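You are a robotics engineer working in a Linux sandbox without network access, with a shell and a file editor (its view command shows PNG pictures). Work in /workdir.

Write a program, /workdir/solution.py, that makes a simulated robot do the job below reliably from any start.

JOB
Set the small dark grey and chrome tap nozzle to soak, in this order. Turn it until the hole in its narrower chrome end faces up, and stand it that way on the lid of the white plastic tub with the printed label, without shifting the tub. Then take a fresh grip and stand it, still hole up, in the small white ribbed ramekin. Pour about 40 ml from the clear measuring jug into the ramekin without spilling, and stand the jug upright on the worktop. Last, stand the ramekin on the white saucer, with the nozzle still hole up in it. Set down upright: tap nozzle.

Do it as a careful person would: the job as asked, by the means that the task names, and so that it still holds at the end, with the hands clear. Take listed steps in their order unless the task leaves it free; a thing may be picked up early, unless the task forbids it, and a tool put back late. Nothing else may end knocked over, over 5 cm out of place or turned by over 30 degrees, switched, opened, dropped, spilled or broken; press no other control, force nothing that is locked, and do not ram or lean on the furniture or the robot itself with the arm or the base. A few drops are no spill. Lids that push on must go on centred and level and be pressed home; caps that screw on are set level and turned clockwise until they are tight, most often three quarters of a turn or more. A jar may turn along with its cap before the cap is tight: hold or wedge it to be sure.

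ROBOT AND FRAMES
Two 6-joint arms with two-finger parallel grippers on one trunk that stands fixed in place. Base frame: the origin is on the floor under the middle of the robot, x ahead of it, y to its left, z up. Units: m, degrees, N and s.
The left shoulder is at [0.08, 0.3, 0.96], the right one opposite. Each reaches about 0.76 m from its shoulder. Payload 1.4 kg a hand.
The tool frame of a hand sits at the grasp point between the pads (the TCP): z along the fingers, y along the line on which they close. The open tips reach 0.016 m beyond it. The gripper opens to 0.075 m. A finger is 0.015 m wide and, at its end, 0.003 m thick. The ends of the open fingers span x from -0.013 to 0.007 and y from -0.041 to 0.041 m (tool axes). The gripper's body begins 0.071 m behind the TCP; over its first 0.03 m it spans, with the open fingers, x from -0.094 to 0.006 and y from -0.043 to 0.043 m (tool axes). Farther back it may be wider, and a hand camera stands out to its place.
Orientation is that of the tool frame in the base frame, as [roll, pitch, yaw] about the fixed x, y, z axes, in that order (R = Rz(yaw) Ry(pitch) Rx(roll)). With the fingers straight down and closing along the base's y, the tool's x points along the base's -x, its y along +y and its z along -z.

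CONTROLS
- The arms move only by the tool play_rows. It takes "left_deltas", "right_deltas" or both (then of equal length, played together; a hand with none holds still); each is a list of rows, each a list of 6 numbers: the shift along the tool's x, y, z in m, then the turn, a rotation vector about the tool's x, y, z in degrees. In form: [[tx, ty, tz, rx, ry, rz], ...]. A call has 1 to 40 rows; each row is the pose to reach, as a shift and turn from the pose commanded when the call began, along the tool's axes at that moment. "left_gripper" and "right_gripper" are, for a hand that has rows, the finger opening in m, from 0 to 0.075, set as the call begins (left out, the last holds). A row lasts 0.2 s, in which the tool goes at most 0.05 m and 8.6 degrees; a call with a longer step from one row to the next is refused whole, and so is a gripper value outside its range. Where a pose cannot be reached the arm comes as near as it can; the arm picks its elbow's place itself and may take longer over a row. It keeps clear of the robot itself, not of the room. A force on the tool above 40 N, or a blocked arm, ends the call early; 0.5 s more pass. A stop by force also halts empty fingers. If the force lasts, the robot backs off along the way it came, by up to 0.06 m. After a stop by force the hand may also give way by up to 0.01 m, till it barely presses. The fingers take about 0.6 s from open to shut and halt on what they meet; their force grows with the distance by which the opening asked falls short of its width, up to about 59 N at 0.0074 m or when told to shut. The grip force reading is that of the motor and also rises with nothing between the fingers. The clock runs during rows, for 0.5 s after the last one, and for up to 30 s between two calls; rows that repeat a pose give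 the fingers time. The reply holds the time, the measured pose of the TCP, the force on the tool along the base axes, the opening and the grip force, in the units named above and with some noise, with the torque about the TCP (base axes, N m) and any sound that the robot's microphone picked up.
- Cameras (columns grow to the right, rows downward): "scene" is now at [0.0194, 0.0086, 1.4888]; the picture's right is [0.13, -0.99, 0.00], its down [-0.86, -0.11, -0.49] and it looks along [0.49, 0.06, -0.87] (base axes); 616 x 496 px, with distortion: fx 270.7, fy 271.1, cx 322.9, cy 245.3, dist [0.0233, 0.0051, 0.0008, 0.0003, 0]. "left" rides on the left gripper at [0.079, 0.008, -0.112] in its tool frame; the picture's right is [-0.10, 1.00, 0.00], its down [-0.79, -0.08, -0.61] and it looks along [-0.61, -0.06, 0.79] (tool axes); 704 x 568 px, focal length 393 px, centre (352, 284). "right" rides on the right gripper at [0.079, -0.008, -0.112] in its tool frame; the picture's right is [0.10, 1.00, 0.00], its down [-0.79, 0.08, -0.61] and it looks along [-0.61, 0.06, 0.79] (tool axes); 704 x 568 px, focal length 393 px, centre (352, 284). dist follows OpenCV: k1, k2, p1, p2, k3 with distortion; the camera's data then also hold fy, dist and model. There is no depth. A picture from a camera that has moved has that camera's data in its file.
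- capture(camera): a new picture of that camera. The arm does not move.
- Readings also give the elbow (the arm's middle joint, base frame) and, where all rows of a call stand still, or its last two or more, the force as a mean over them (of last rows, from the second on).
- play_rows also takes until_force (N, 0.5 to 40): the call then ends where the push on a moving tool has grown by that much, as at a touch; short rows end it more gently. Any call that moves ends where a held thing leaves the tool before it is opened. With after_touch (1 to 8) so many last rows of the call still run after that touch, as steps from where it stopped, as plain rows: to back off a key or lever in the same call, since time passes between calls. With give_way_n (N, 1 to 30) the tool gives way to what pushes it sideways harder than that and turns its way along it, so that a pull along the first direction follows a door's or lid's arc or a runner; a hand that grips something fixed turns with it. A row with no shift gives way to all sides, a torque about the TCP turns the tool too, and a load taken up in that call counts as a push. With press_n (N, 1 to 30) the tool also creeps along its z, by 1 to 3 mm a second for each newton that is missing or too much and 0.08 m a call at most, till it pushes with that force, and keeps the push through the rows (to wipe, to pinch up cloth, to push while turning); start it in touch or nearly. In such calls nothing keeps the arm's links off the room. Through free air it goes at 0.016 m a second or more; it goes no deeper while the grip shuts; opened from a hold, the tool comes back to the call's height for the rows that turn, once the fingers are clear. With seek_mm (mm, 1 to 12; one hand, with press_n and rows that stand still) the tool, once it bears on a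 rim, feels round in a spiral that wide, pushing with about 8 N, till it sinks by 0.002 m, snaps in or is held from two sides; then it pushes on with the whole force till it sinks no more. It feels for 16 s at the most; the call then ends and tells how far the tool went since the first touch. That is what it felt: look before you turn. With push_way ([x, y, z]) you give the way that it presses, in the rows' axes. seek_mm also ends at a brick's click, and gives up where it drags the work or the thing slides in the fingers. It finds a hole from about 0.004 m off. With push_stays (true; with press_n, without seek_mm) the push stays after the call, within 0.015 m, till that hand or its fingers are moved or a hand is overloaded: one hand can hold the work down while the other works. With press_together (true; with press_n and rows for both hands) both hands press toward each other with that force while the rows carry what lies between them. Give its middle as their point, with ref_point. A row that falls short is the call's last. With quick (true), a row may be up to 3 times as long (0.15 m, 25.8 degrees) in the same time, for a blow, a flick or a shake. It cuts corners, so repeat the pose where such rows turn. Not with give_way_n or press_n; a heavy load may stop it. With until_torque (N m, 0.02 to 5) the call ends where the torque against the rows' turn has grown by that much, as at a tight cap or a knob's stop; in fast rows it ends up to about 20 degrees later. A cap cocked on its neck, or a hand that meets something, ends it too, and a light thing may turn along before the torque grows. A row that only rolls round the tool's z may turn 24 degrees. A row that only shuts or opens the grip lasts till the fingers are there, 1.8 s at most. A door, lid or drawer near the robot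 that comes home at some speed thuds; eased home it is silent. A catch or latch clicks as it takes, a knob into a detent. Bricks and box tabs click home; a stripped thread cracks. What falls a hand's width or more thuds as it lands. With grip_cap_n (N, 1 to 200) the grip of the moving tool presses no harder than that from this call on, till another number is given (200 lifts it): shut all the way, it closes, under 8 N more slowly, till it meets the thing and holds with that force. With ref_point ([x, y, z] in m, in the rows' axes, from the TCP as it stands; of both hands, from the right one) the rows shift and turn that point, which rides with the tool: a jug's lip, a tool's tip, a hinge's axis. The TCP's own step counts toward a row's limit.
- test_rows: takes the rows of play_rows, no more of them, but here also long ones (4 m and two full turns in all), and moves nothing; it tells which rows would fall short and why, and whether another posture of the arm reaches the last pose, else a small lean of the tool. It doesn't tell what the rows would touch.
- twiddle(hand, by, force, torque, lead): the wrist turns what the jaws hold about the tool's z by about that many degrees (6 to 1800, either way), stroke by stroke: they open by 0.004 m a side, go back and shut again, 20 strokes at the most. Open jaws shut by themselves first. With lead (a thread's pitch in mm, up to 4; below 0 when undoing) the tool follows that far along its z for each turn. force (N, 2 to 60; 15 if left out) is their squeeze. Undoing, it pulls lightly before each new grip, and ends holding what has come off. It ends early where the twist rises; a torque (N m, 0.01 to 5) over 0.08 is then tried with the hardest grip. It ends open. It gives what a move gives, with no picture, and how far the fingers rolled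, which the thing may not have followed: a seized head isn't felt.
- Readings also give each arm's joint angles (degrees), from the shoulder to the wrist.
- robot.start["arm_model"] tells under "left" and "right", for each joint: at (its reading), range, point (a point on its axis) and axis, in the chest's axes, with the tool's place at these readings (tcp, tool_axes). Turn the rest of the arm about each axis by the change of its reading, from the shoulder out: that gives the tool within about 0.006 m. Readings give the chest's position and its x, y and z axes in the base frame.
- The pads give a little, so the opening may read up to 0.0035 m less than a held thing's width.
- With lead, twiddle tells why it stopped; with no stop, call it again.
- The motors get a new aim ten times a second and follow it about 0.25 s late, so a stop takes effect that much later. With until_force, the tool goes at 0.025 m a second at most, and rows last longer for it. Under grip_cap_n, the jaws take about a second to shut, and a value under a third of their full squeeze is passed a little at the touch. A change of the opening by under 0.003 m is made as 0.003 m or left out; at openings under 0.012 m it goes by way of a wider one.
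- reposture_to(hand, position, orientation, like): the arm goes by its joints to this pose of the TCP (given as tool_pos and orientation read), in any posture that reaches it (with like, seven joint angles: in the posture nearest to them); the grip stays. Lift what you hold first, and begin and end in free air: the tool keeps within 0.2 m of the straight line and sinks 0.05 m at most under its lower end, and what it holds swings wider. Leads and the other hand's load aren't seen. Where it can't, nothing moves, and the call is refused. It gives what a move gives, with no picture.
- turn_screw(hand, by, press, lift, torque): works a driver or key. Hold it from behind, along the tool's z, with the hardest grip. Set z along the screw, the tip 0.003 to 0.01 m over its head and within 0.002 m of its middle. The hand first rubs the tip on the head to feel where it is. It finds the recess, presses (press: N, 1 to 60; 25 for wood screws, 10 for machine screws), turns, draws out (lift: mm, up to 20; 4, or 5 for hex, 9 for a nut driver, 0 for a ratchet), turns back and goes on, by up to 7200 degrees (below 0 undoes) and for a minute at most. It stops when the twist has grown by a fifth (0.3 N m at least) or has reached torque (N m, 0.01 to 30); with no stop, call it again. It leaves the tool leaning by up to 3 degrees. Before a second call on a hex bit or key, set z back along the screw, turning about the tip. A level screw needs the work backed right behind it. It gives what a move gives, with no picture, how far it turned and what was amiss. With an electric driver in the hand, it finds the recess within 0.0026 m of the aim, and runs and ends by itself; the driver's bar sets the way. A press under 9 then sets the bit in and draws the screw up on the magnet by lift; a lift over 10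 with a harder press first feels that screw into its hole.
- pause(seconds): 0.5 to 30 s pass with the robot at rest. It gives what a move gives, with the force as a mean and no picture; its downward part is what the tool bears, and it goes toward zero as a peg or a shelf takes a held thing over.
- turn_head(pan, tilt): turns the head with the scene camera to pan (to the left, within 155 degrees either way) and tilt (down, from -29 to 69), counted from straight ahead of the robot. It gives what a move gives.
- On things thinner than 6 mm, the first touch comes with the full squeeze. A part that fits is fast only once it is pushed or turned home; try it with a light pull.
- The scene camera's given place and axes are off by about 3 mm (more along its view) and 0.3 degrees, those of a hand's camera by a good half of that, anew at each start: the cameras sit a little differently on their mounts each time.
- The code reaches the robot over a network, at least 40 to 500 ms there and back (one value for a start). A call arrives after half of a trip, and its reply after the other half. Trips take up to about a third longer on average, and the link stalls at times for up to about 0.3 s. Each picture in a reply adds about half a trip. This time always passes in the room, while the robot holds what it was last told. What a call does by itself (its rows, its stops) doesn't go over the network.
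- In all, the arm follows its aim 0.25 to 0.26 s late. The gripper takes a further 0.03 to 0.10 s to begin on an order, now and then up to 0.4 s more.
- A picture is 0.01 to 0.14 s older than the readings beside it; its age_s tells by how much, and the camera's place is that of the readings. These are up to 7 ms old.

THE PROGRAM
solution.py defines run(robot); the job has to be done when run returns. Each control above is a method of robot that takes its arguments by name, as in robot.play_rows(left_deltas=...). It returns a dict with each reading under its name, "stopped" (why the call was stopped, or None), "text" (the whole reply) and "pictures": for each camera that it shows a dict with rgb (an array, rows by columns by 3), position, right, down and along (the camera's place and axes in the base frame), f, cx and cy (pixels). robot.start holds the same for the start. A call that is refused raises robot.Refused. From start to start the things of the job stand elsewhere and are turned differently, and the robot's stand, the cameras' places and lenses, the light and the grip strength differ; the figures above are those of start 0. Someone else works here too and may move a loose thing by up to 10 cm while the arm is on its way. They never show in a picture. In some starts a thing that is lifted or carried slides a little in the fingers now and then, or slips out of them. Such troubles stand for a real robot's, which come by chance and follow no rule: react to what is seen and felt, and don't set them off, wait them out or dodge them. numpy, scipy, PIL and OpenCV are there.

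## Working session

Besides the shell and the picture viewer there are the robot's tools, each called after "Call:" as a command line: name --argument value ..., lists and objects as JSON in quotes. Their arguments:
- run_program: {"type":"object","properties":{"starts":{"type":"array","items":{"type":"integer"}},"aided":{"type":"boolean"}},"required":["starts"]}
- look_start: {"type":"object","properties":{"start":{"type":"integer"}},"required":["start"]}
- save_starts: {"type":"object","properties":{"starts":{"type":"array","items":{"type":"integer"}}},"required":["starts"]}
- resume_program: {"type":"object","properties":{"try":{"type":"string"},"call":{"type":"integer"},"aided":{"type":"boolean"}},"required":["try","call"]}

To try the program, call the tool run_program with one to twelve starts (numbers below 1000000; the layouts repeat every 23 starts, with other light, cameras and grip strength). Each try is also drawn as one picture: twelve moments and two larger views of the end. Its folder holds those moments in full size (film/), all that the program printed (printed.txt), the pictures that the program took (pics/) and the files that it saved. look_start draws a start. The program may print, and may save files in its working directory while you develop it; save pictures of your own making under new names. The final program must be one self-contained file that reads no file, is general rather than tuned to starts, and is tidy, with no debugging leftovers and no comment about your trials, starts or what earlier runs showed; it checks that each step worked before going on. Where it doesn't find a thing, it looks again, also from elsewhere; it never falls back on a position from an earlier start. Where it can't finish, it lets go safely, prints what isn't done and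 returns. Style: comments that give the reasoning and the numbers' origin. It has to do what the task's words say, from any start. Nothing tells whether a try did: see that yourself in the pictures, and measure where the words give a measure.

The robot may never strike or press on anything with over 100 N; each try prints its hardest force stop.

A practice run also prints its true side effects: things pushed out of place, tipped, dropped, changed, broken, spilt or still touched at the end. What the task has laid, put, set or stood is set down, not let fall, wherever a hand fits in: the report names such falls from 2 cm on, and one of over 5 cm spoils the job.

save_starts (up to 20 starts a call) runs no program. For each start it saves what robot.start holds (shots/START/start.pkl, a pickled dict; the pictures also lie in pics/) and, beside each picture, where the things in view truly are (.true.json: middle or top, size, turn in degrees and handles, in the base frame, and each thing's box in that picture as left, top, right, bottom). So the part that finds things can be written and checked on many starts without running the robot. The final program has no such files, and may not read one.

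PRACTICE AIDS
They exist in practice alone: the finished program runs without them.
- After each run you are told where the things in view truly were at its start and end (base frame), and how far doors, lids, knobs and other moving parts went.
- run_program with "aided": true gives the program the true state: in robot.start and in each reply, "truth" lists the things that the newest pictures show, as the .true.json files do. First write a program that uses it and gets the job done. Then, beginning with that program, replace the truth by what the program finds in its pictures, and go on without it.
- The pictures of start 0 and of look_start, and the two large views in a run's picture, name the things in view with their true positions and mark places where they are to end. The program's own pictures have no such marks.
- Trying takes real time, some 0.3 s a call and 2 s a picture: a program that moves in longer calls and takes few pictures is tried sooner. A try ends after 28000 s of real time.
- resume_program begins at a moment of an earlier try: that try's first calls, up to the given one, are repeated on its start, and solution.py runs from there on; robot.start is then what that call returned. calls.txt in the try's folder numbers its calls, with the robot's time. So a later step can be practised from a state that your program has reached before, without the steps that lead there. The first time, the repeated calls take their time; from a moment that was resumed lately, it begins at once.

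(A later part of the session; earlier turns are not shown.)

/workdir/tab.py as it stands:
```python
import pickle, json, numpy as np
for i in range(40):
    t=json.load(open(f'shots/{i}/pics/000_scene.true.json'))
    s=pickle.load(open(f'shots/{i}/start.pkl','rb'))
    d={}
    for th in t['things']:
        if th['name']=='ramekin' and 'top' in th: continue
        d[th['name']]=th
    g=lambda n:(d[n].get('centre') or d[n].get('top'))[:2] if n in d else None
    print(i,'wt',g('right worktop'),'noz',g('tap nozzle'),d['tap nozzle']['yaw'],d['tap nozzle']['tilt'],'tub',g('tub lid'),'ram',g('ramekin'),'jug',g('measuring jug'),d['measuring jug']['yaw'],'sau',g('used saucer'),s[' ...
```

```bash
cd /workdir && cat src/p8_pour.py src/p9_ramekin.py harness.py e7.py; echo ------; cat dev.py; echo -----; cat t36.py; echo ----; cat t20.py; echo ---; cat tv.py tp.py tl.py t33.py t35.py
```

```text
# ---------------------------------------------------------------- pouring

def watch(rig, hand, pourer, heading):
    """Put a hand's camera where it sees into the ramekin from across the jug, clear of the pour."""
    world = rig.world
    target = world.where("ramekin") + 0.035 * Z
    poses, cost = rig.vantages(hand, target, 0.24, 20 * DEG, heading + np.pi - 20 * DEG)
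    comfort = rig.comfort(hand, poses, OPEN, 0.06)
    sight = target + np.linspace(0.2, 1, 12)[:, None] * (origin(poses @ world.mounts[hand]) - target)[:, None]
    comfort = np.minimum(comfort, world.room(sight, 0.04, ["ramekin", "nozzle", "worktop"]) / 0.01)
    poses, cost, comfort = poses[comfort > 0.3], cost[comfort > 0.3], comfort[comfort > 0.3]
    body = rig.body(hand, world.readings_for(hand, poses)[0], OPEN)
    for jug in pouring(world, heading, np.array([0, 45, 70, 90]) * DEG):
        q = world.readings_for(pourer, jug @ HANDLE_GRIP)[0]
        comfort = np.minimum(comfort, apart(body, rig.body(pourer, q, 0.01, ("jug", inverse(HANDLE_GRIP)))) / 0.06)
    if not (comfort > 0.3).any():
        raise Trouble("no place to watch the pour from")
    rig.travel(hand, poses[np.argmin(cost + 10 * np.maximum(0.6 - comfort, 0))], gap=OPEN)
    return rig.view(hand)


def check_jug_hold(rig, hand, view):
    """Measure in the other hand's picture how the jug hangs in the fingers: it droops, and it may slide."""
    tool, hold = rig.tool(hand), rig.held[hand][1]

    def pose(z):
        return nudge(tool, z) @ hold

    def traces(z):
        uv = view.project(carry(pose(z), JUG_RIM))
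        clear = sample(view.with_loads, uv) > 0
        return [Trace("jug", view, lambda z: view.project(carry(pose(z), JUG_RIM[clear])),
                      loop_normals(uv)[clear], "line", 5.0, 1.5)]

    view.free, free = view.with_loads, view.free
    z, _, support = fit(traces, np.zeros(6), np.diag(six(0.004, 2.5 * DEG) ** 2), (24, 16, 10, 6, 4, 3))
    view.free = free
    if DEBUG: print('  jug hold', z[:3] * 1e3, z[3:] / DEG, support, 'lip', (carry(pose(z), [LIP]) - carry(pose(0 * z), [LIP]))[0] * 1e3)
    if share(support, "jug", 50) > SEEN:
        rig.held[hand] = "jug", inverse(tool) @ pose(z)
    return share(support, "jug", 50) > SEEN


def water_depth(world, view):
    """How deep the water stands in the ramekin. It is bluish, which shows as a step on the far inner wall."""
    ramekin = world.pose("ramekin")
    around = azimuth_of(origin(ramekin) - origin(view.pose)) + np.arange(-70, 71, 2) * DEG
    heights = np.arange(0.003, 0.04, 0.00025)
    uv = view.project(origin(ramekin) + RAMEKIN_INSIDE * level(around) + heights[:, None, None] * Z)
    shown = view.free & view.cover(carry(ramekin, circle(RAMEKIN_INSIDE, 0.046)), -1)
    for part in NOZZLE_PARTS:
        shown &= 1 - view.cover(carry(world.pose("nozzle"), part[::4]), 2)
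    red, _, blue = np.moveaxis(sample(view.rgb, uv) + 5, -1, 0)
    tint, shown = np.log(blue / red), sample(shown.astype(np.float32), uv) > 0.99
    window = np.repeat([1, -1], 16) / 16  # 4 mm below a height less 4 mm above it
    steps = np.lib.stride_tricks.sliding_window_view(tint, 32, 0) @ window
    valid = np.lib.stride_tricks.sliding_window_view(shown, 32, 0).all(-1)
    response = (steps * valid).sum(1) / np.maximum(valid.sum(1), 6)
    best = response.argmax()
    if DEBUG: view.debug = response[best], valid[best].sum(), valid[4].sum(), response[np.abs(np.arange(len(response)) - best) > 16].max()
    return heights[best + 16] - SEATS["ramekin"]
# ---------------------------------------------------------------- the ramekin

def plan_ramekin(rig, hand):
    """A pinch on the ramekin's wall (it is wider than the jaws open), and its pose on the saucer. Also their comfort."""
    world = rig.world
    ramekin = world.pose("ramekin")
    around = np.arange(-180, 180, 6) * DEG
    way, pitch = grid([-1, 1], np.array([30, 40, 50, 60]) * DEG)
    grips = wall_grip(0.042, 0.046, around, way[:, None], pitch[:, None], 0.017)
    goal = shift(seat(world, "saucer")) @ shift(-origin(ramekin)) @ ramekin

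    def comfort(poses, ignore):
        return rig.comfort(hand, raised_by([0, 0.045], poses[..., None, :, :]), WALL_GAP, 0.015, ignore).min(-1)

    beside = rig.comfort(hand, ramekin @ grips, WALL_GAP, 0.006, ["ramekin"])  # the nozzle leaves little room
    take = np.minimum(comfort(ramekin @ grips, ["ramekin", "nozzle"]), beside + 0.3)
    put = comfort(goal @ grips, ["ramekin", "nozzle"])
    both = np.minimum(take[:, :, None], put[:, None])
    turns = wrap(around - around[:, None])
    k, a, b = np.unravel_index(np.argmax(both - 0.3 * np.abs(turns) - 0.5 * pitch[:, None, None]), both.shape)
    if DEBUG: print('ramekin', hand, way[k], pitch[k] / DEG, wrap(around[a] + azimuth_of(ramekin[:3, 0])) / DEG, turns[a, b] / DEG, take[k, a], put[k, b])
    return both[k, a, b], grips[k, a], turns[a, b]


def stand_ramekin(rig):
    world = rig.world
    visit(rig, "right", "saucer", 0.3, 35 * DEG)
    locate_nozzle(rig, "right")
    plans = {hand: plan_ramekin(rig, hand) for hand in SIDE}
    hand = max(plans, key=lambda hand: plans[hand][0] + 0.2 * (hand == "right"))
    comfort, grip, angle = plans[hand]
    if comfort < 0.1:
        raise Trouble("no grip on the ramekin reaches to the saucer")
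    if hand == "left":
        rig.park("right")
        visit(rig, hand, "ramekin")
    reach_for(rig, hand, "ramekin", grip, WALL_GAP, raised_by)
    start = world.pose("ramekin")
    rig.take(hand, "ramekin", (0.002, 0.012), 200)
    nozzle = inverse(start) @ world.pose("nozzle")
    del world.floor["nozzle"]

    def goal():
        return shift(seat(world, "saucer") - origin(start)) @ start @ spin(Z, angle)

    rig.slide(hand, raised_by(CARRIED, rig.tool(hand)), GENTLE)
    rig.ferry(hand, raised_by(0.03, goal()))
    confirm(rig, hand, "saucer")
    rig.set_down(hand, goal(), seat(world, "saucer")[2])
    world.put("nozzle", origin(world.pose("ramekin") @ nozzle)[:2], seat(world, "ramekin")[2])
    rig.withdraw(hand, 0.05, 9)
# ---- development harness (not part of the final program)
import pickle, traceback, builtins
np.set_printoptions(precision=4,suppress=True,linewidth=200)
DEBUG=True
class Logged:
    def __init__(s,robot): s.r=robot; s.start=robot.start; s.Refused=robot.Refused; s.log=[('start',{},s.strip(robot.start))]; s.last=dict(robot.start); s.notes=[]; s.rig=None
    def strip(s,r):
        r=dict(r); r.pop('text',None)
        if r.get('pictures'): r['pictures']={c:{k:v for k,v in p.items() if k!='rgb'} for c,p in r['pictures'].items()}
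        return r
    def __getattr__(s,name):
        def f(**kw):
            st=pickle.dumps({k:(v.__dict__ if k=='world' else v) for k,v in s.rig.__dict__.items() if k not in('robot','readings','first_view')}) if s.rig else None
            r=getattr(s.r,name)(**kw); s.log.append((name,kw,{**s.strip(r),'state':st})); s.last.update(r); return r
        return f
    def tru(s,name,src=None):
        t=[x for x in (src or s.last).get('truth',[]) if x['name']==name and (name=='used saucer' or 'centre' in x)]
        return t[0] if t else None
    def show(s,*names):
        names=[{'nozzle':'tap nozzle','tub':'tub lid','jug':'measuring jug','bowl':'noodle bowl'}.get(n,n) for n in names]
        return ' '.join(f"{n.split()[-1]}:{t['centre']} y{t['yaw']:.0f} t{t['tilt']}" for n in names for t in [s.tru(n)] if t)
_init=Rig.__init__
def _new(self,robot): _init(self,robot); robot.rig=self
Rig.__init__=_new
def restored(L,run,call):
    log=pickle.load(open(f'/workdir/runs/{run}/log.pkl','rb'))[0]; rig=Rig.__new__(Rig); st=pickle.loads(log[call+1][2]['state'])
    rig.world=World.__new__(World); rig.world.__dict__.update(st.pop('world')); rig.__dict__.update(st); rig.robot=L; rig.readings={}
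    for _,_,r in log[:call+1]: rig.readings.update(r)
    L.log[:]=log[:call+1]; L.last={**rig.readings,**L.last}; rig.readings.pop('state',None); L.rig=rig; return rig
def logged(job):
    def run(robot):
        global SHOW,print,LOG
        LOG=L=Logged(robot); SHOW=L.show; print=lambda *a:builtins.print(len(L.log)-1,*a)
        try: job(L)
        except Exception: traceback.print_exc(file=__import__('sys').stdout)
        finally: pickle.dump((L.log,L.notes),open('log.pkl','wb'))
    return run
def insist(rig,f,*a):
    for k in range(3):
        try: return f(rig,*a)
        except Trouble as e:
            print('TROUBLE',e,SHOW('nozzle','jug'))
            for h in list(rig.held):
                if rig.gap(h)<.001: del rig.held[h]
            if rig.held: raise
            for h in SIDE:
                if not rig.parked(h): rig.withdraw(h)
    raise Trouble('gave up')
def jugerr(rig):
    E=rig.load('left'); t=LOG.tru('measuring jug'); c=origin(E@shift([.0145,0,.0725]))
    return f"true-est {((t['centre']-c)*1e3).round(0)} tilt {t['tilt']} est {angle_between(E[:3,2],Z)/DEG:.1f} t={LOG.last['time']:.1f}"
def job(L):
    rig=Rig(L); prepare(rig); W=rig.world
    for t in ('tub','ramekin'): insist(rig,stand_nozzle,t)
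    rig.park('right')
    insist(rig,take_jug,'left'); h='left'
    home=rig.source[h][0]
    heading,c=plan_pour(rig,h,HANDLE_GRIP); print('heading',heading/DEG,c)
    v=watch(rig,'right',h,heading); print(W.see(v,'nozzle'),W.where('nozzle')-W.where('ramekin'),SHOW('nozzle','ramekin'))
    rig.slide(h,raised_by(CARRIED,rig.tool(h)),GENTLE); print(jugerr(rig))
    rig.ferry(h,pouring(W,heading,0.)); print(jugerr(rig))
    v=rig.view('right'); print(W.see(v))
    def tilt(a,pace=CALM): rig.follow(h,pouring(W,heading,np.atleast_1d(a)*DEG)@inverse(rig.held[h][1]),pace)
    tilt(np.arange(0,46,5)); 
    for k in range(2):
        v=rig.view('right'); W.see(v); check_jug_hold(rig,h,v); print(jugerr(rig)); rig.settle(h,pouring(W,heading,45*DEG)@inverse(rig.held[h][1]))
    tilt([50,55]); v=rig.view('right'); W.see(v); check_jug_hold(rig,h,v); print(jugerr(rig))
    for a in np.arange(57,72,2):
        tilt(a,GENTLE); rig.view('right'); print(a,jugerr(rig))
    for k in range(4): rig.call('pause',seconds=.5); rig.view('right'); print(jugerr(rig))
    tilt(np.arange(70,-1,-5)); rig.view('right')
    rig.ferry(h,raised_by(CARRIED,home)); rig.set_down(h,home,WORKTOP); rig.withdraw(h); rig.view('right'); print(SHOW('jug'))
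    rig.park(h); rig.view('right')
run=logged(job)
------
import glob,pickle,json,sys,time
for f in sorted(glob.glob('/workdir/src/p*.py')): exec(compile(open(f).read(),f,'exec'))
from mont import mont
np.set_printoptions(precision=4,suppress=True,linewidth=170)
def draw(im,uv,col=(0,255,0),s=1,off=(0,0),r=1):
    for u,v in np.reshape(uv,(-1,2))-off:
        if abs(u)<5000 and abs(v)<5000: cv2.circle(im,(int(round((u+.5)*s-.5)),int(round((v+.5)*s-.5))),r,col,-1)
def bgr(v,g=1): return (255*(v.rgb[...,::-1]/255.)**g).astype(np.uint8).copy()
def load(run): return pickle.load(open(f'/workdir/runs/{run}/log.pkl','rb'))
def tru(r,name):
    t=[x for x in r['truth'] if x['name']==name and (name=='used saucer' or 'centre' in x)]
    return t[0] if t else None
def crop(v,uv,half,size,g=1,pts=(),flip=True):
    c=np.round(uv).astype(int); im=cv2.copyMakeBorder(bgr(v,g),400,400,400,400,0); c=np.clip(c,-200,800); x,y=c-half
    im=cv2.resize(im[y+400:y+400+2*half,x+400:x+400+2*half],(size,size),interpolation=cv2.INTER_CUBIC)
    for p,col in zip(pts,[(0,255,0),(0,0,255),(255,255,0),(255,0,255)]*3): draw(im,p,col,size/(2*half),(x,y))
    return im[::-1,::-1].copy() if flip and v.camera!='scene' else im
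NAMES={'bowl':'noodle bowl','tub':'tub lid','ramekin':'ramekin','saucer':'used saucer','jug':'measuring jug','nozzle':'tap nozzle'}
def tpos(r,n):
    t=tru(r,NAMES[n]) or (tru(r,'saucer') if n=='saucer' else None)
    return None if t is None else np.array(t.get('centre') or t['top'])
def readq(r,h): return np.array(r[h+'_joint angles'])[JOINTS]*DEG
def mkworld(r):
    return World({h:inverse(forward(h,readq(r,h))[0])@View(h,r['pictures'][h]).given for h in SIDE})
def mkview(W,r,mask=True):
    h=list(r['pictures'])[0]; v=View(h,r['pictures'][h])
    if h!='scene':
        v.q=readq(r,h); v.gap=r[h+'_finger_gap']
        if mask:
            for p in hand_parts(v.gap): v.free&=1-v.cover(p,5,W.mount(h))
    v.pose=W.camera(v,W.x)
    return v
def shot(st): return pickle.load(open(f'/workdir/shots/{st}/start.pkl','rb'))
def shot_truth(st):
    T=json.load(open(glob.glob(f"/workdir/shots/{st}/**/*scene.true.json",recursive=True)[0])); return {'truth':T if isinstance(T,list) else T.get('things',T)}
def true_world(st):
    W=mkworld(shot(st)); T=shot_truth(st)
    for n in RINGS:
        p=tpos(T,n)
        if p is None: p=tpos(T,'nozzle')-[.005,-.002,0]
        W.put(n,p[:2])
    j=tru(T,'measuring jug'); yaw=j['yaw']*DEG; W.put('jug',np.r_[(np.array(j['centre'])-.0145*level(np.array(yaw)))[:2],yaw]); return W
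def load2(run):
    """list of (control, args, merged reply with pictures)"""
    import os
    log,notes=pickle.load(open(f'/workdir/runs/{run}/log.pkl','rb')); fs=sorted(f for f in os.listdir(f'/workdir/runs/{run}/pics') if f.endswith('.png'))
    want=sum(len(r.get('pictures') or {}) for _,_,r in log); by={c:[f for f in fs if f.endswith(c+'.png')] for c in('left','right','scene')}
    for c in by:
        n=sum(c in (r.get('pictures') or {}) for _,_,r in log); by[c]=by[c][len(by[c])-n:]
    out=[];m={}
    for name,kw,r in log:
        for c,p in (r.get('pictures') or {}).items(): p['file']=f'/workdir/runs/{run}/pics/'+by[c].pop(0)
        m={**m,**r,'pictures':r.get('pictures') or {}}; out.append((name,kw,m))
    return out,notes
def withpics(r):
    return {**r,'pictures':{c:{**p,'rgb':cv2.imread(p['file'])[...,::-1]} for c,p in r['pictures'].items()}}
def jugpose(t):
    return shift(t['centre'])@spin(Z,t['yaw']*DEG)@spin(Y,-t['tilt']*DEG)@shift([-.0145,0,-.0725])

class FakeRobot:
    def __init__(s,start): s.start=start
def rig_at(L,i):
    """rig with the state just before call i+1, and the readings of call i"""
    rig=Rig(FakeRobot(withpics(L[0][2]))); st=pickle.loads(L[min(i+1,len(L)-1)][2]['state'])
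    rig.world.__dict__.update(st.pop('world')); rig.__dict__.update(st); rig.readings=dict(L[i][2]); return rig
def view_at(L,i,rig=None):
    rig=rig or rig_at(L,i-1); r=withpics(L[i][2]); rig.robot.capture=lambda camera:r; return rig,rig.view(list(r['pictures'])[0])
-----
from t20 import *
def setq(rig,h,q): a=np.zeros(7); a[JOINTS]=q/DEG; rig.readings[h+'_joint angles']=a
for st in range(23):
    rig=fakerig(st); W=rig.world; W.host='ramekin'; W.lying=False; W.put('nozzle',W.where('ramekin')[:2],.858); W.x[W.slot['jug'][2]]=100*DEG; print('--',st)
    plans={h:plan_ramekin(rig,h) for h in SIDE}; h=max(plans,key=lambda h:plans[h][0]+.2*(h=='right')); c,g,a=plans[h]
    S=W.pose('ramekin'); setq(rig,h,W.readings_for(h,raised_by(.02,S@g))[0]); rig.readings[h+'_finger_gap']=.007; rig.held[h]='ramekin',inverse(g); del W.floor['ramekin'],W.floor['nozzle']
    def play(hand,way,*a): print('    way top %.3f room %.3f'%((W.arm(h,way)[0]@inverse(g))[:,2,3].max()-.85,rig.room(h,way,.007,rig.held[h]).min()),h)
    rig.play=play
    try: rig.ferry(h,raised_by(.03,shift(seat(W,'saucer')-origin(S))@S@spin(Z,a)))
    except Trouble as e: print(e)
----
from dev import *
import dev; dev.DEBUG=True
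class Fake:
    def __init__(s,st): s.start=shot(st)
def fakerig(st):
    rig=Rig(Fake(st)); rig.world=true_world(st)
    for h in SIDE: q=np.zeros(7); q[JOINTS]=PARKED/DEG; rig.readings[h+'_joint angles']=q
    return rig
if __name__=='__main__':
  for st in range(23):
    rig=fakerig(st); W=rig.world; W.host='bowl'; W.lying=True; W.put('nozzle',np.r_[tpos(shot_truth(st),'nozzle')[:2],-96*DEG],.857)
    t=time.time(); print(st,end=' '); plan_nozzle(rig,'right',seat(W,'tub'))
    W.host='tub'; W.lying=False; W.put('nozzle',W.where('tub')[:2],.945); print(round(time.time()-t,1),end='     '); plan_nozzle(rig,'right',seat(W,'ramekin'))
---
from dev import *
# tv.py cols scale run:idx[:also] ...  overlay of traces, green = on an edge
ims=[]
for a in sys.argv[3:]:
    run,i,*also=a.split(':'); i=int(i); L,_=load2(run); rig,v=view_at(L,i); W=rig.world; also=also[0] if also and also[0] in W.floor else None
    r=W.see(v,also); names=[n for n in W.floor if (n in RINGS or n==also) and W.in_view(v,n)]; z=np.concatenate([np.zeros(6)]+[W.x[W.slot[n]] for n in names])
    im=bgr(v,.75); im[v.free==0]=im[v.free==0]*.7+[40,0,0]; s=float(sys.argv[2]); im=cv2.resize(im,None,fx=s,fy=s,interpolation=cv2.INTER_CUBIC); out={}
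    for t in W.traces(v,names,z):
        if not len(t.normals): continue
        uv=t.pixels(z); off,st=v.edges(uv,t.normals,4,t.kind); ok=(st>t.contrast)&(abs(off)<t.within); out[t.name]=(len(ok),int(ok.sum()))
        draw(im,uv[ok],(0,200,0),s); draw(im,uv[~ok&(st>t.contrast)],(0,0,255),s); draw(im,uv[st<=t.contrast],(255,0,255),s)
    print(a,r,out); im=im if v.camera=='scene' else im[::-1,::-1].copy(); cv2.putText(im,str(i),(8,28),0,1,(0,255,0),2); ims.append(im)
mont(ims,int(sys.argv[1]))
from dev import *
# tp.py run cols scale idx...   (hand pictures turned upright)
L,_=load2(sys.argv[1]); ims=[]
for i in map(int,sys.argv[4:]):
    c,p=list(L[i][2]['pictures'].items())[0]; im=(255*(cv2.imread(p['file'])/255.)**.75).astype(np.uint8)
    im=im if c=='scene' else im[::-1,::-1].copy(); cv2.putText(im,str(i),(8,28),0,1,(0,255,0),2); ims.append(im)
mont(ims,int(sys.argv[2]),scale=float(sys.argv[3]))
from dev import *
run=sys.argv[1]; a,b=int(sys.argv[2]),int(sys.argv[3]); names=sys.argv[4:] or ['nozzle']
L,_=load2(run)
for i,(n,kw,r) in enumerate(L):
    if not a<=i<=b: continue
    h='left' if 'left_deltas' in kw else 'right'
    s=' '.join(f"{t['centre']} y{t['yaw']:.0f} t{t['tilt']}" for m in names for t in [tru(r,NAMES[m])] if t) if 'truth' in r else ''
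    print(i,n[:4],kw.get('camera') or h[0]+str(len(kw.get(h+'_deltas',[]))),round(r['time'],1),r[h+'_tool_pos'],r[h+'_orientation'],r[h+'_finger_gap'],r[h+'_force'],s)
from dev import *
run=sys.argv[1]; L,_=load2(run); ims=[]
for i in map(int,sys.argv[3:]):
    rig,v=view_at(L,i); W=rig.world; W.see(v); c=W.where('ramekin')+.04*Z
    im=crop(v,v.project(c[None])[0],int(.06/pixel_size(v,c)),400,.8); cv2.putText(im,str(i),(8,28),0,1,(0,255,0),2); ims.append(im)
mont(ims,int(sys.argv[2]))
from dev import *
for run,idx in (('012_start0',[104,115,121,125,127,129,131,133,135,137,139,142,152,154]),('012_start6',[74,84,92,94,96,98,100,102,104,106,108,111,122,124])):
    L,_=load2(run)
    for i in idx:
        if L[i][0]!='capture': continue
        rig,v=view_at(L,i); W=rig.world; W.see(v); d=water_depth(W,v); print(i,round(L[i][2]['time'],1),tru(L[i][2],'measuring jug')['tilt'],round(d*1e3,2),np.array(v.debug))
```

```bash
cd /workdir && python3 tab.py; ls runs
```

```text
0 wt [0.72, -0.15] noz [0.555, -0.302] 159.0 95 tub [0.483, -0.085] ram [0.42, 0.084] jug [0.507, 0.323] -115.0 sau [0.662, -0.02] [7.5, 60.7] [0.3032, 0.2999, 0.8921] 271
1 wt [0.72, -0.15] noz [0.555, -0.302] 159.0 95 tub [0.541, -0.116] ram [0.525, 0.018] jug [0.458, 0.299] -83.0 sau [0.68, 0.0] [8.7, 44.0] [0.2993, 0.2434, 0.885] 308
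2 wt [0.72, -0.2] noz [0.555, -0.352] 159.0 95 tub [0.474, -0.095] ram [0.455, 0.087] jug [0.478, 0.292] 36.0 sau [0.716, -0.154] [-1.5, 60.2] [0.3067, 0.3026, 0.8851] 241
3 wt [0.72, -0.15] noz [0.555, -0.302] 159.0 95 tub [0.438, -0.038] ram [0.444, 0.13] jug [0.463, 0.309] 19.0 sau [0.66, 0.028] [6.7, 53.1] [0.2941, 0.3757, 0.8633] 299
4 wt [0.72, -0.15] noz [0.555, -0.302] 159.0 95 tub [0.443, -0.069] ram [0.549, 0.118] jug [0.474, 0.292] -33.0 sau [0.655, -0.065] [5.0, 56.3] [0.2985, 0.2464, 0.8841] 287
5 wt [0.72, -0.15] noz [0.555, -0.302] 159.0 95 tub [0.418, -0.032] ram [0.552, 0.063] jug [0.496, 0.259] -100.0 sau [0.685, -0.087] [7.1, 50.7] [0.3069, 0.3003, 0.8855] 319
6 wt [0.72, -0.15] noz [0.555, -0.302] 159.0 95 tub [0.453, -0.133] ram [0.456, 0.061] jug [0.48, 0.291] 107.0 sau [0.66, -0.096] [3.7, 53.6] [0.3061, 0.303, 0.8854] 277
7 wt [0.72, -0.25] noz [0.555, -0.402] 159.0 95 tub [0.485, -0.18] ram [0.452, -0.045] jug [0.482, 0.192] -25.0 sau [0.732, -0.176] [2.9, 59.3] [0.3064, 0.2997, 0.8847] 277
8 wt [0.67, -0.2] noz [0.505, -0.352] 159.0 95 tub [0.432, -0.135] ram [0.434, -0.01] jug [0.441, 0.333] 58.0 sau [0.606, -0.025] [3.4, 47.5] [0.4853, 0.1961, 0.8888] 242
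9 wt [0.67, -0.15] noz [0.505, -0.302] 159.0 95 tub [0.468, -0.109] ram [0.478, 0.028] jug [0.408, 0.275] -126.0 sau [0.63, 0.0] [6.4, 52.7] [0.4972, 0.3008, 0.8847] 243
10 wt [0.72, -0.15] noz [0.555, -0.302] 159.0 95 tub [0.424, -0.049] ram [0.428, 0.068] jug [0.486, 0.221] -157.0 sau [0.661, -0.03] [6.2, 58.5] [0.3065, 0.3, 0.8851] 322
11 wt [0.72, -0.15] noz [0.555, -0.302] 159.0 95 tub [0.537, -0.038] ram [0.416, 0.074] jug [0.472, 0.28] -160.0 sau [0.723, -0.094] [10.0, 53.8] [0.3783, 0.4089, 0.8855] 256
12 wt [0.72, -0.15] noz [0.555, -0.302] 159.0 95 tub [0.499, -0.061] ram [0.453, 0.073] jug [0.446, 0.282] -68.0 sau [0.709, -0.077] [6.9, 47.6] [0.2369, 0.4624, 1.0344] 299
13 wt [0.72, -0.15] noz [0.555, -0.302] 159.0 95 tub [0.494, -0.118] ram [0.546, 0.066] jug [0.476, 0.331] 161.0 sau [0.68, 0.0] [10.9, 47.7] [0.2972, 0.246, 0.886] 303
14 wt [0.72, -0.2] noz [0.555, -0.352] 159.0 95 tub [0.486, -0.092] ram [0.485, 0.031] jug [0.489, 0.195] -165.0 sau [0.677, -0.099] [-0.1, 46.6] [0.3055, 0.3001, 0.8845] 272
15 wt [0.72, -0.15] noz [0.555, -0.302] 159.0 95 tub [0.464, -0.105] ram [0.457, 0.028] jug [0.477, 0.241] 166.0 sau [0.699, -0.094] [6.6, 49.7] [0.3786, 0.4074, 0.8863] 240
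16 wt [0.72, -0.05] noz [0.555, -0.202] 159.0 95 tub [0.457, -0.028] ram [0.508, 0.109] jug [0.479, 0.277] 107.0 sau [0.672, 0.0] [4.3, 47.5] [0.3021, 0.3001, 0.8914] 270
17 wt [0.72, -0.15] noz [0.555, -0.302] 159.0 95 tub [0.534, -0.132] ram [0.423, 0.042] jug [0.531, 0.289] -89.0 sau [0.709, -0.055] [6.7, 48.1] [0.305, 0.2982, 0.8857] 297
18 wt [0.67, -0.15] noz [0.505, -0.302] 159.0 95 tub [0.438, -0.095] ram [0.491, 0.096] jug [0.431, 0.349] 124.0 sau [0.63, 0.0] [6.9, 45.3] [0.4825, 0.1976, 0.8878] 266
19 wt [0.72, -0.15] noz [0.555, -0.302] 159.0 95 tub [0.532, -0.097] ram [0.52, 0.043] jug [0.5, 0.263] -60.0 sau [0.699, -0.057] [2.4, 54.6] [0.3066, 0.3014, 0.8848] 229
20 wt [0.72, -0.2] noz [0.555, -0.352] 159.0 95 tub [0.462, -0.181] ram [0.443, 0.022] jug [0.522, 0.233] -68.0 sau [0.627, -0.105] [1.0, 57.1] [0.3058, 0.2993, 0.8854] 313
21 wt [0.67, -0.25] noz [0.505, -0.402] 159.0 95 tub [0.378, -0.178] ram [0.413, -0.032] jug [0.452, 0.139] 85.0 sau [0.609, -0.099] [5.9, 46.3] [0.3975, 0.3032, 0.8852] 234
22 wt [0.72, -0.15] noz [0.555, -0.302] 159.0 95 tub [0.423, -0.109] ram [0.512, 0.054] jug [0.463, 0.276] 160.0 sau [0.709, -0.09] [13.3, 56.8] [0.3777, 0.4093, 0.8843] 233
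23 wt [0.72, -0.15] noz [0.555, -0.302] 159.0 95 tub [0.483, -0.085] ram [0.42, 0.084] jug [0.507, 0.323] -115.0 sau [0.662, -0.02] [6.3, 51.3] [0.303, 0.2991, 0.8918] 303
24 wt [0.72, -0.15] noz [0.555, -0.302] 159.0 95 tub [0.541, -0.116] ram [0.525, 0.018] jug [0.458, 0.299] -83.0 sau [0.68, 0.0] [13.5, 59.8] [0.3, 0.2458, 0.8851] 228
25 wt [0.72, -0.2] noz [0.555, -0.352] 159.0 95 tub [0.474, -0.095] ram [0.455, 0.087] jug [0.478, 0.292] 37.0 sau [0.716, -0.154] [6.0, 58.0] [0.3065, 0.3002, 0.8853] 233
26 wt [0.72, -0.15] noz [0.555, -0.302] 159.0 95 tub [0.438, -0.038] ram [0.444, 0.13] jug [0.46, 0.31] 19.0 sau [0.66, 0.028] [6.5, 47.5] [0.2928, 0.3784, 0.8636] 322
27 wt [0.72, -0.15] noz [0.555, -0.302] 159.0 95 tub [0.443, -0.069] ram [0.549, 0.118] jug [0.474, 0.292] -33.0 sau [0.655, -0.065] [9.2, 47.9] [0.2984, 0.2462, 0.884] 297
28 wt [0.72, -0.15] noz [0.555, -0.302] 159.0 95 tub [0.418, -0.032] ram [0.552, 0.063] jug [0.496, 0.259] -100.0 sau [0.685, -0.087] [10.8, 51.5] [0.3069, 0.2987, 0.8862] 297
29 wt [0.72, -0.15] noz [0.555, -0.302] 159.0 95 tub [0.453, -0.133] ram [0.456, 0.061] jug [0.48, 0.291] 107.0 sau [0.66, -0.096] [10.9, 52.1] [0.3059, 0.3003, 0.8853] 300
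30 wt [0.72, -0.25] noz [0.555, -0.402] 159.0 95 tub [0.485, -0.18] ram [0.452, -0.045] jug [0.482, 0.192] -25.0 sau [0.732, -0.176] [-8.7, 59.5] [0.3064, 0.2997, 0.8847] 230
31 wt [0.67, -0.2] noz [0.505, -0.352] 159.0 95 tub [0.432, -0.135] ram [0.434, -0.01] jug [0.441, 0.333] 58.0 sau [0.606, -0.025] [2.3, 60.3] [0.4838, 0.1946, 0.884] 242
32 wt [0.67, -0.15] noz [0.505, -0.302] 159.0 95 tub [0.468, -0.109] ram [0.478, 0.028] jug [0.408, 0.275] -126.0 sau [0.63, 0.0] [8.6, 54.8] [0.4969, 0.3006, 0.8846] 312
33 wt [0.72, -0.15] noz [0.555, -0.302] 159.0 95 tub [0.424, -0.049] ram [0.428, 0.068] jug [0.486, 0.221] -157.0 sau [0.661, -0.03] [8.8, 48.5] [0.3061, 0.3014, 0.8847] 263
34 wt [0.72, -0.15] noz [0.555, -0.302] 159.0 95 tub [0.537, -0.038] ram [0.416, 0.074] jug [0.472, 0.28] -160.0 sau [0.723, -0.094] [3.3, 55.8] [0.3786, 0.4096, 0.8856] 267
35 wt [0.72, -0.15] noz [0.555, -0.302] 159.0 95 tub [0.499, -0.061] ram [0.453, 0.073] jug [0.446, 0.282] -68.0 sau [0.709, -0.077] [6.4, 44.0] [0.2369, 0.4627, 1.0344] 320
36 wt [0.72, -0.15] noz [0.555, -0.302] 159.0 95 tub [0.494, -0.118] ram [0.546, 0.066] jug [0.476, 0.331] 161.0 sau [0.68, 0.0] [3.3, 53.1] [0.2983, 0.2463, 0.8863] 236
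37 wt [0.72, -0.2] noz [0.555, -0.352] 159.0 95 tub [0.486, -0.092] ram [0.485, 0.031] jug [0.489, 0.195] -165.0 sau [0.677, -0.099] [4.5, 51.5] [0.3061, 0.2998, 0.8848] 304
38 wt [0.72, -0.15] noz [0.555, -0.302] 159.0 95 tub [0.464, -0.105] ram [0.457, 0.028] jug [0.477, 0.241] 166.0 sau [0.699, -0.094] [8.7, 56.6] [0.3778, 0.4092, 0.8861] 262
39 wt [0.72, -0.05] noz [0.555, -0.202] 159.0 95 tub [0.457, -0.028] ram [0.508, 0.109] jug [0.479, 0.277] 106.0 sau [0.672, 0.0] [10.2, 55.8] [0.3026, 0.2992, 0.8898] 255
003_start0
004_start0
005_start0
005_start1
005_start7
006_start0
006_start1
006_start10
006_start2
006_start4
006_start6
006_start8
006_start9
007_start6
008_start0
008_start21
009_start0
010_start0
010_start1
011_start0
011_start6
012_start0
012_start6
```

View /workdir/runs/012_start6/film.png

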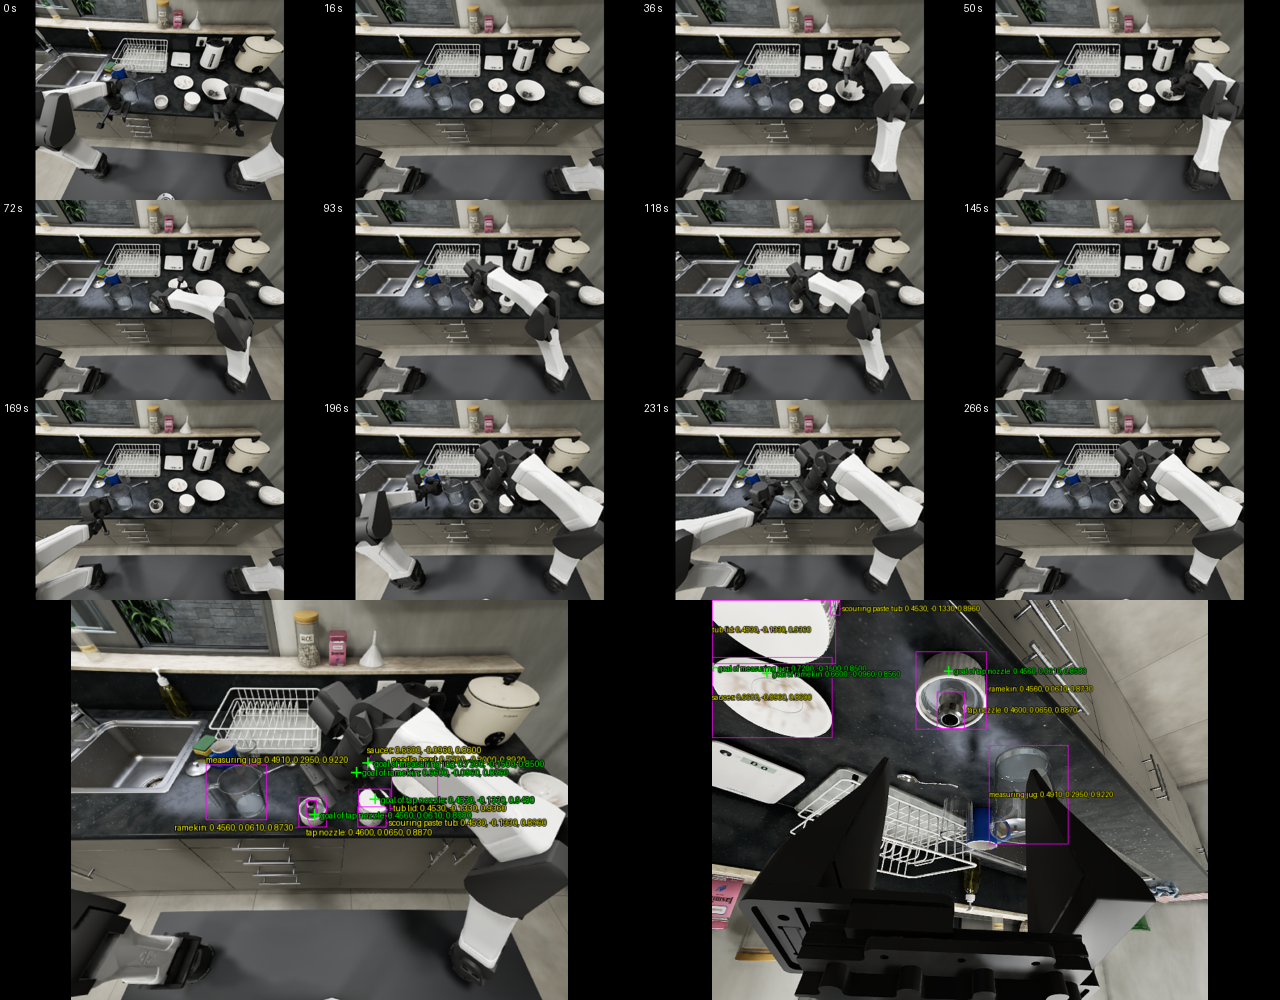

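```bash
cd /workdir && cat runs/012_start6/printed.txt | tail -50; tail -30 runs/012_start6/calls.txt | cut -c1-150; cat mont.py
```

```text
16   confirm right {'bowl': False, 'nozzle': True} [0.077  0.0023]
19   at [-0.3987  0.2077 -0.1816] [-0.347   0.0522  0.1052] [ 0.5545 -0.2724  0.8785] nozzle:[0.555, -0.302, 0.876] y159 t95
20 gap 0.0316 nozzle:[0.555, -0.302, 0.876] y159 t95
24   hold [-0.2183 -0.1178  0.9437] [-0.3787  0.6213 -1.0613] {'nozzle': (48, 48)}
24   est [ 0.4512 -0.1342  1.0219] 1.6377371702456258 nozzle:[0.456, -0.138, 1.018] y-70 t2
25   confirm right {'bowl': True, 'saucer': True} [-0.1511  0.1665]
26   confirm scene {'bowl': True} [-0.1533  0.1258]
34 stood [ 0.4515 -0.132   0.9461] 1.7277841890101835 nozzle:[0.456, -0.135, 0.974] y-70 t0
35 left nozzle:[0.456, -0.135, 0.974] y-70 t0 lid:[0.453, -0.133, 0.936] y-89 t0
39 nozzle tub [(0.9552238805970149, array([ 0.4517, -0.1343,  0.0017]), False), (0.5454545454545454, array([ 0.4606, -0.1316,  0.304 ]), True)]
39 plan 35.0 0.0 20.0 0.0 1.0 1.0
41   confirm right {'bowl': True, 'saucer': True, 'tub': True, 'ramekin': True, 'nozzle': True} [-0.0121  0.1064]
43   at [ 0.4054 -0.1523 -0.3935] [-0.1143  0.1849 -0.1244] [ 0.4515 -0.1342  0.945 ] nozzle:[0.456, -0.135, 0.974] y-70 t0
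44 gap 0.0321 nozzle:[0.456, -0.135, 0.974] y-70 t0
47   hold [-1.441  -0.0989  1.6211] [ 0.0136  0.1166 -0.025 ] {'nozzle': (74, 56)}
47   est [0.4556 0.062  0.9377] 0.2565875704408469 nozzle:[0.461, 0.059, 0.938] y-49 t0
48   confirm right {'saucer': True, 'ramekin': True} [-0.0998 -0.031 ]
57 stood [0.456  0.0673 0.8576] 1.6088781674447814 nozzle:[0.46, 0.065, 0.887] y-49 t0
58 left nozzle:[0.46, 0.065, 0.887] y-49 t0 ramekin:[0.456, 0.061, 0.873] y51 t0
63   jug [0.4807 0.2797] 106.75641366590241 0.95 0.5333333333333333 jug:[0.48, 0.291, 0.922] y107 t0
65   jug [0.4813 0.2791] 106.75119767268252 0.9916666666666667 1.0 jug:[0.48, 0.291, 0.922] y107 t0
67   confirm left {} [0. 0.]
68   confirm scene {'bowl': True, 'saucer': True, 'tub': True, 'ramekin': True, 'jug': True} [-0.4196  0.0288]
71   at [ 1.3048 -1.1035  0.0429] [ 0.1766 -0.2371 -0.2055] [0.4807 0.2797 0.85  ] jug:[0.48, 0.291, 0.922] y107 t0
72 gap 0.0095 jug:[0.48, 0.29, 0.923] y107 t1
72 heading -119.99999999999999 0.7471036896109581
74 {'saucer': True, 'tub': True, 'ramekin': True, 'nozzle': False} [0.0026 0.0041 0.008 ] nozzle:[0.46, 0.065, 0.887] y-49 t0 ramekin:[0.456, 0.061, 0.873] y51 t0
75 true-est [ 4. -2. -2.] tilt 2 est 0.9 t=190.6
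76 true-est [ 4. -5. -2.] tilt 2 est 0.2 t=195.5
77 {'saucer': True, 'tub': True, 'ramekin': True}
79   jug hold [-1.7818 -2.6686  0.6509] [1.8453 0.1784 1.3783] {'jug': (88, 68)} lip [ 1.651  -2.5364 -3.9623]
79 true-est [ 4. -2. -1.] tilt 47 est 46.4 t=200.9
81   jug hold [-0.1106 -0.3947 -1.1107] [0.3575 0.6448 0.3291] {'jug': (86, 67)} lip [ 0.084  -0.4726 -1.1694]
81 true-est [ 4. -2. -0.] tilt 46 est 45.3 t=203.3
84   jug hold [-0.2137 -1.1997  0.8032] [-0.9928 -0.4184 -1.624 ] {'jug': (88, 73)} lip [-3.6068 -0.575   2.7165]
84 true-est [ 6.  1. -1.] tilt 55 est 54.2 t=207.2
86 57 true-est [ 5.  1. -0.] tilt 58 est 56.8 t=209.9
88 59 true-est [ 6. -0.  1.] tilt 60 est 58.9 t=211.8
90 61 true-est [6. 0. 0.] tilt 62 est 61.0 t=213.8
92 63 true-est [ 6. -0. -1.] tilt 64 est 62.9 t=216.5
94 65 true-est [ 5.  0. -0.] tilt 66 est 65.3 t=218.3
96 67 true-est [ 5.  0. -0.] tilt 68 est 66.9 t=220.2
98 69 true-est [5. 0. 0.] tilt 70 est 69.2 t=222.2
100 71 true-est [ 5. -0. -0.] tilt 72 est 71.1 t=224.1
102 true-est [ 5. -0. -0.] tilt 72 est 71.1 t=225.8
104 true-est [ 6. -0.  0.] tilt 72 est 71.0 t=227.6
106 true-est [ 6. -0.  0.] tilt 72 est 71.0 t=229.4
108 true-est [6. 1. 0.] tilt 72 est 71.0 t=231.2
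120 stood [0.4908 0.2796 0.8557] 2.961674811812878 jug:[0.491, 0.295, 0.922] y106 t0
122 jug:[0.491, 0.295, 0.922] y106 t0
95 220.2 s play_rows
96 220.5 s capture
97 222.2 s play_rows
98 222.4 s capture
99 224.1 s play_rows
100 224.3 s capture
101 225.8 s pause
102 226.1 s capture
103 227.6 s pause
104 227.9 s capture
105 229.4 s pause
106 229.7 s capture
107 231.2 s pause
108 231.5 s capture
109 238.1 s play_rows
110 238.3 s capture
111 243.4 s play_rows
112 244.4 s play_rows
113 246.6 s play_rows
114 248.0 s play_rows
115 249.4 s play_rows
116 250.8 s play_rows
117 252.3 s play_rows
118 253.7 s play_rows
119 255.1 s play_rows
120 256.5 s play_rows
121 258.9 s play_rows
122 259.2 s capture
123 265.1 s play_rows
124 265.4 s capture
import sys,cv2,numpy as np
def mont(files,cols,out='v/a.png',scale=1.0):
    ims=[cv2.imread(f) if isinstance(f,str) else f for f in files]
    ims=[cv2.resize(i,None,fx=scale,fy=scale,interpolation=cv2.INTER_AREA if scale<1 else cv2.INTER_CUBIC) for i in ims]
    h=max(i.shape[0] for i in ims); w=max(i.shape[1] for i in ims)
    rows=(len(ims)+cols-1)//cols; M=np.zeros((rows*h,cols*w,3),np.uint8)
    for k,i in enumerate(ims):
        if i.ndim==2: i=cv2.cvtColor(i,cv2.COLOR_GRAY2BGR)
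        M[k//cols*h:k//cols*h+i.shape[0],k%cols*w:k%cols*w+i.shape[1]]=i
    cv2.imwrite(out,M)
if __name__=='__main__': mont(sys.argv[3:],int(sys.argv[1]),scale=float(sys.argv[2]))
```

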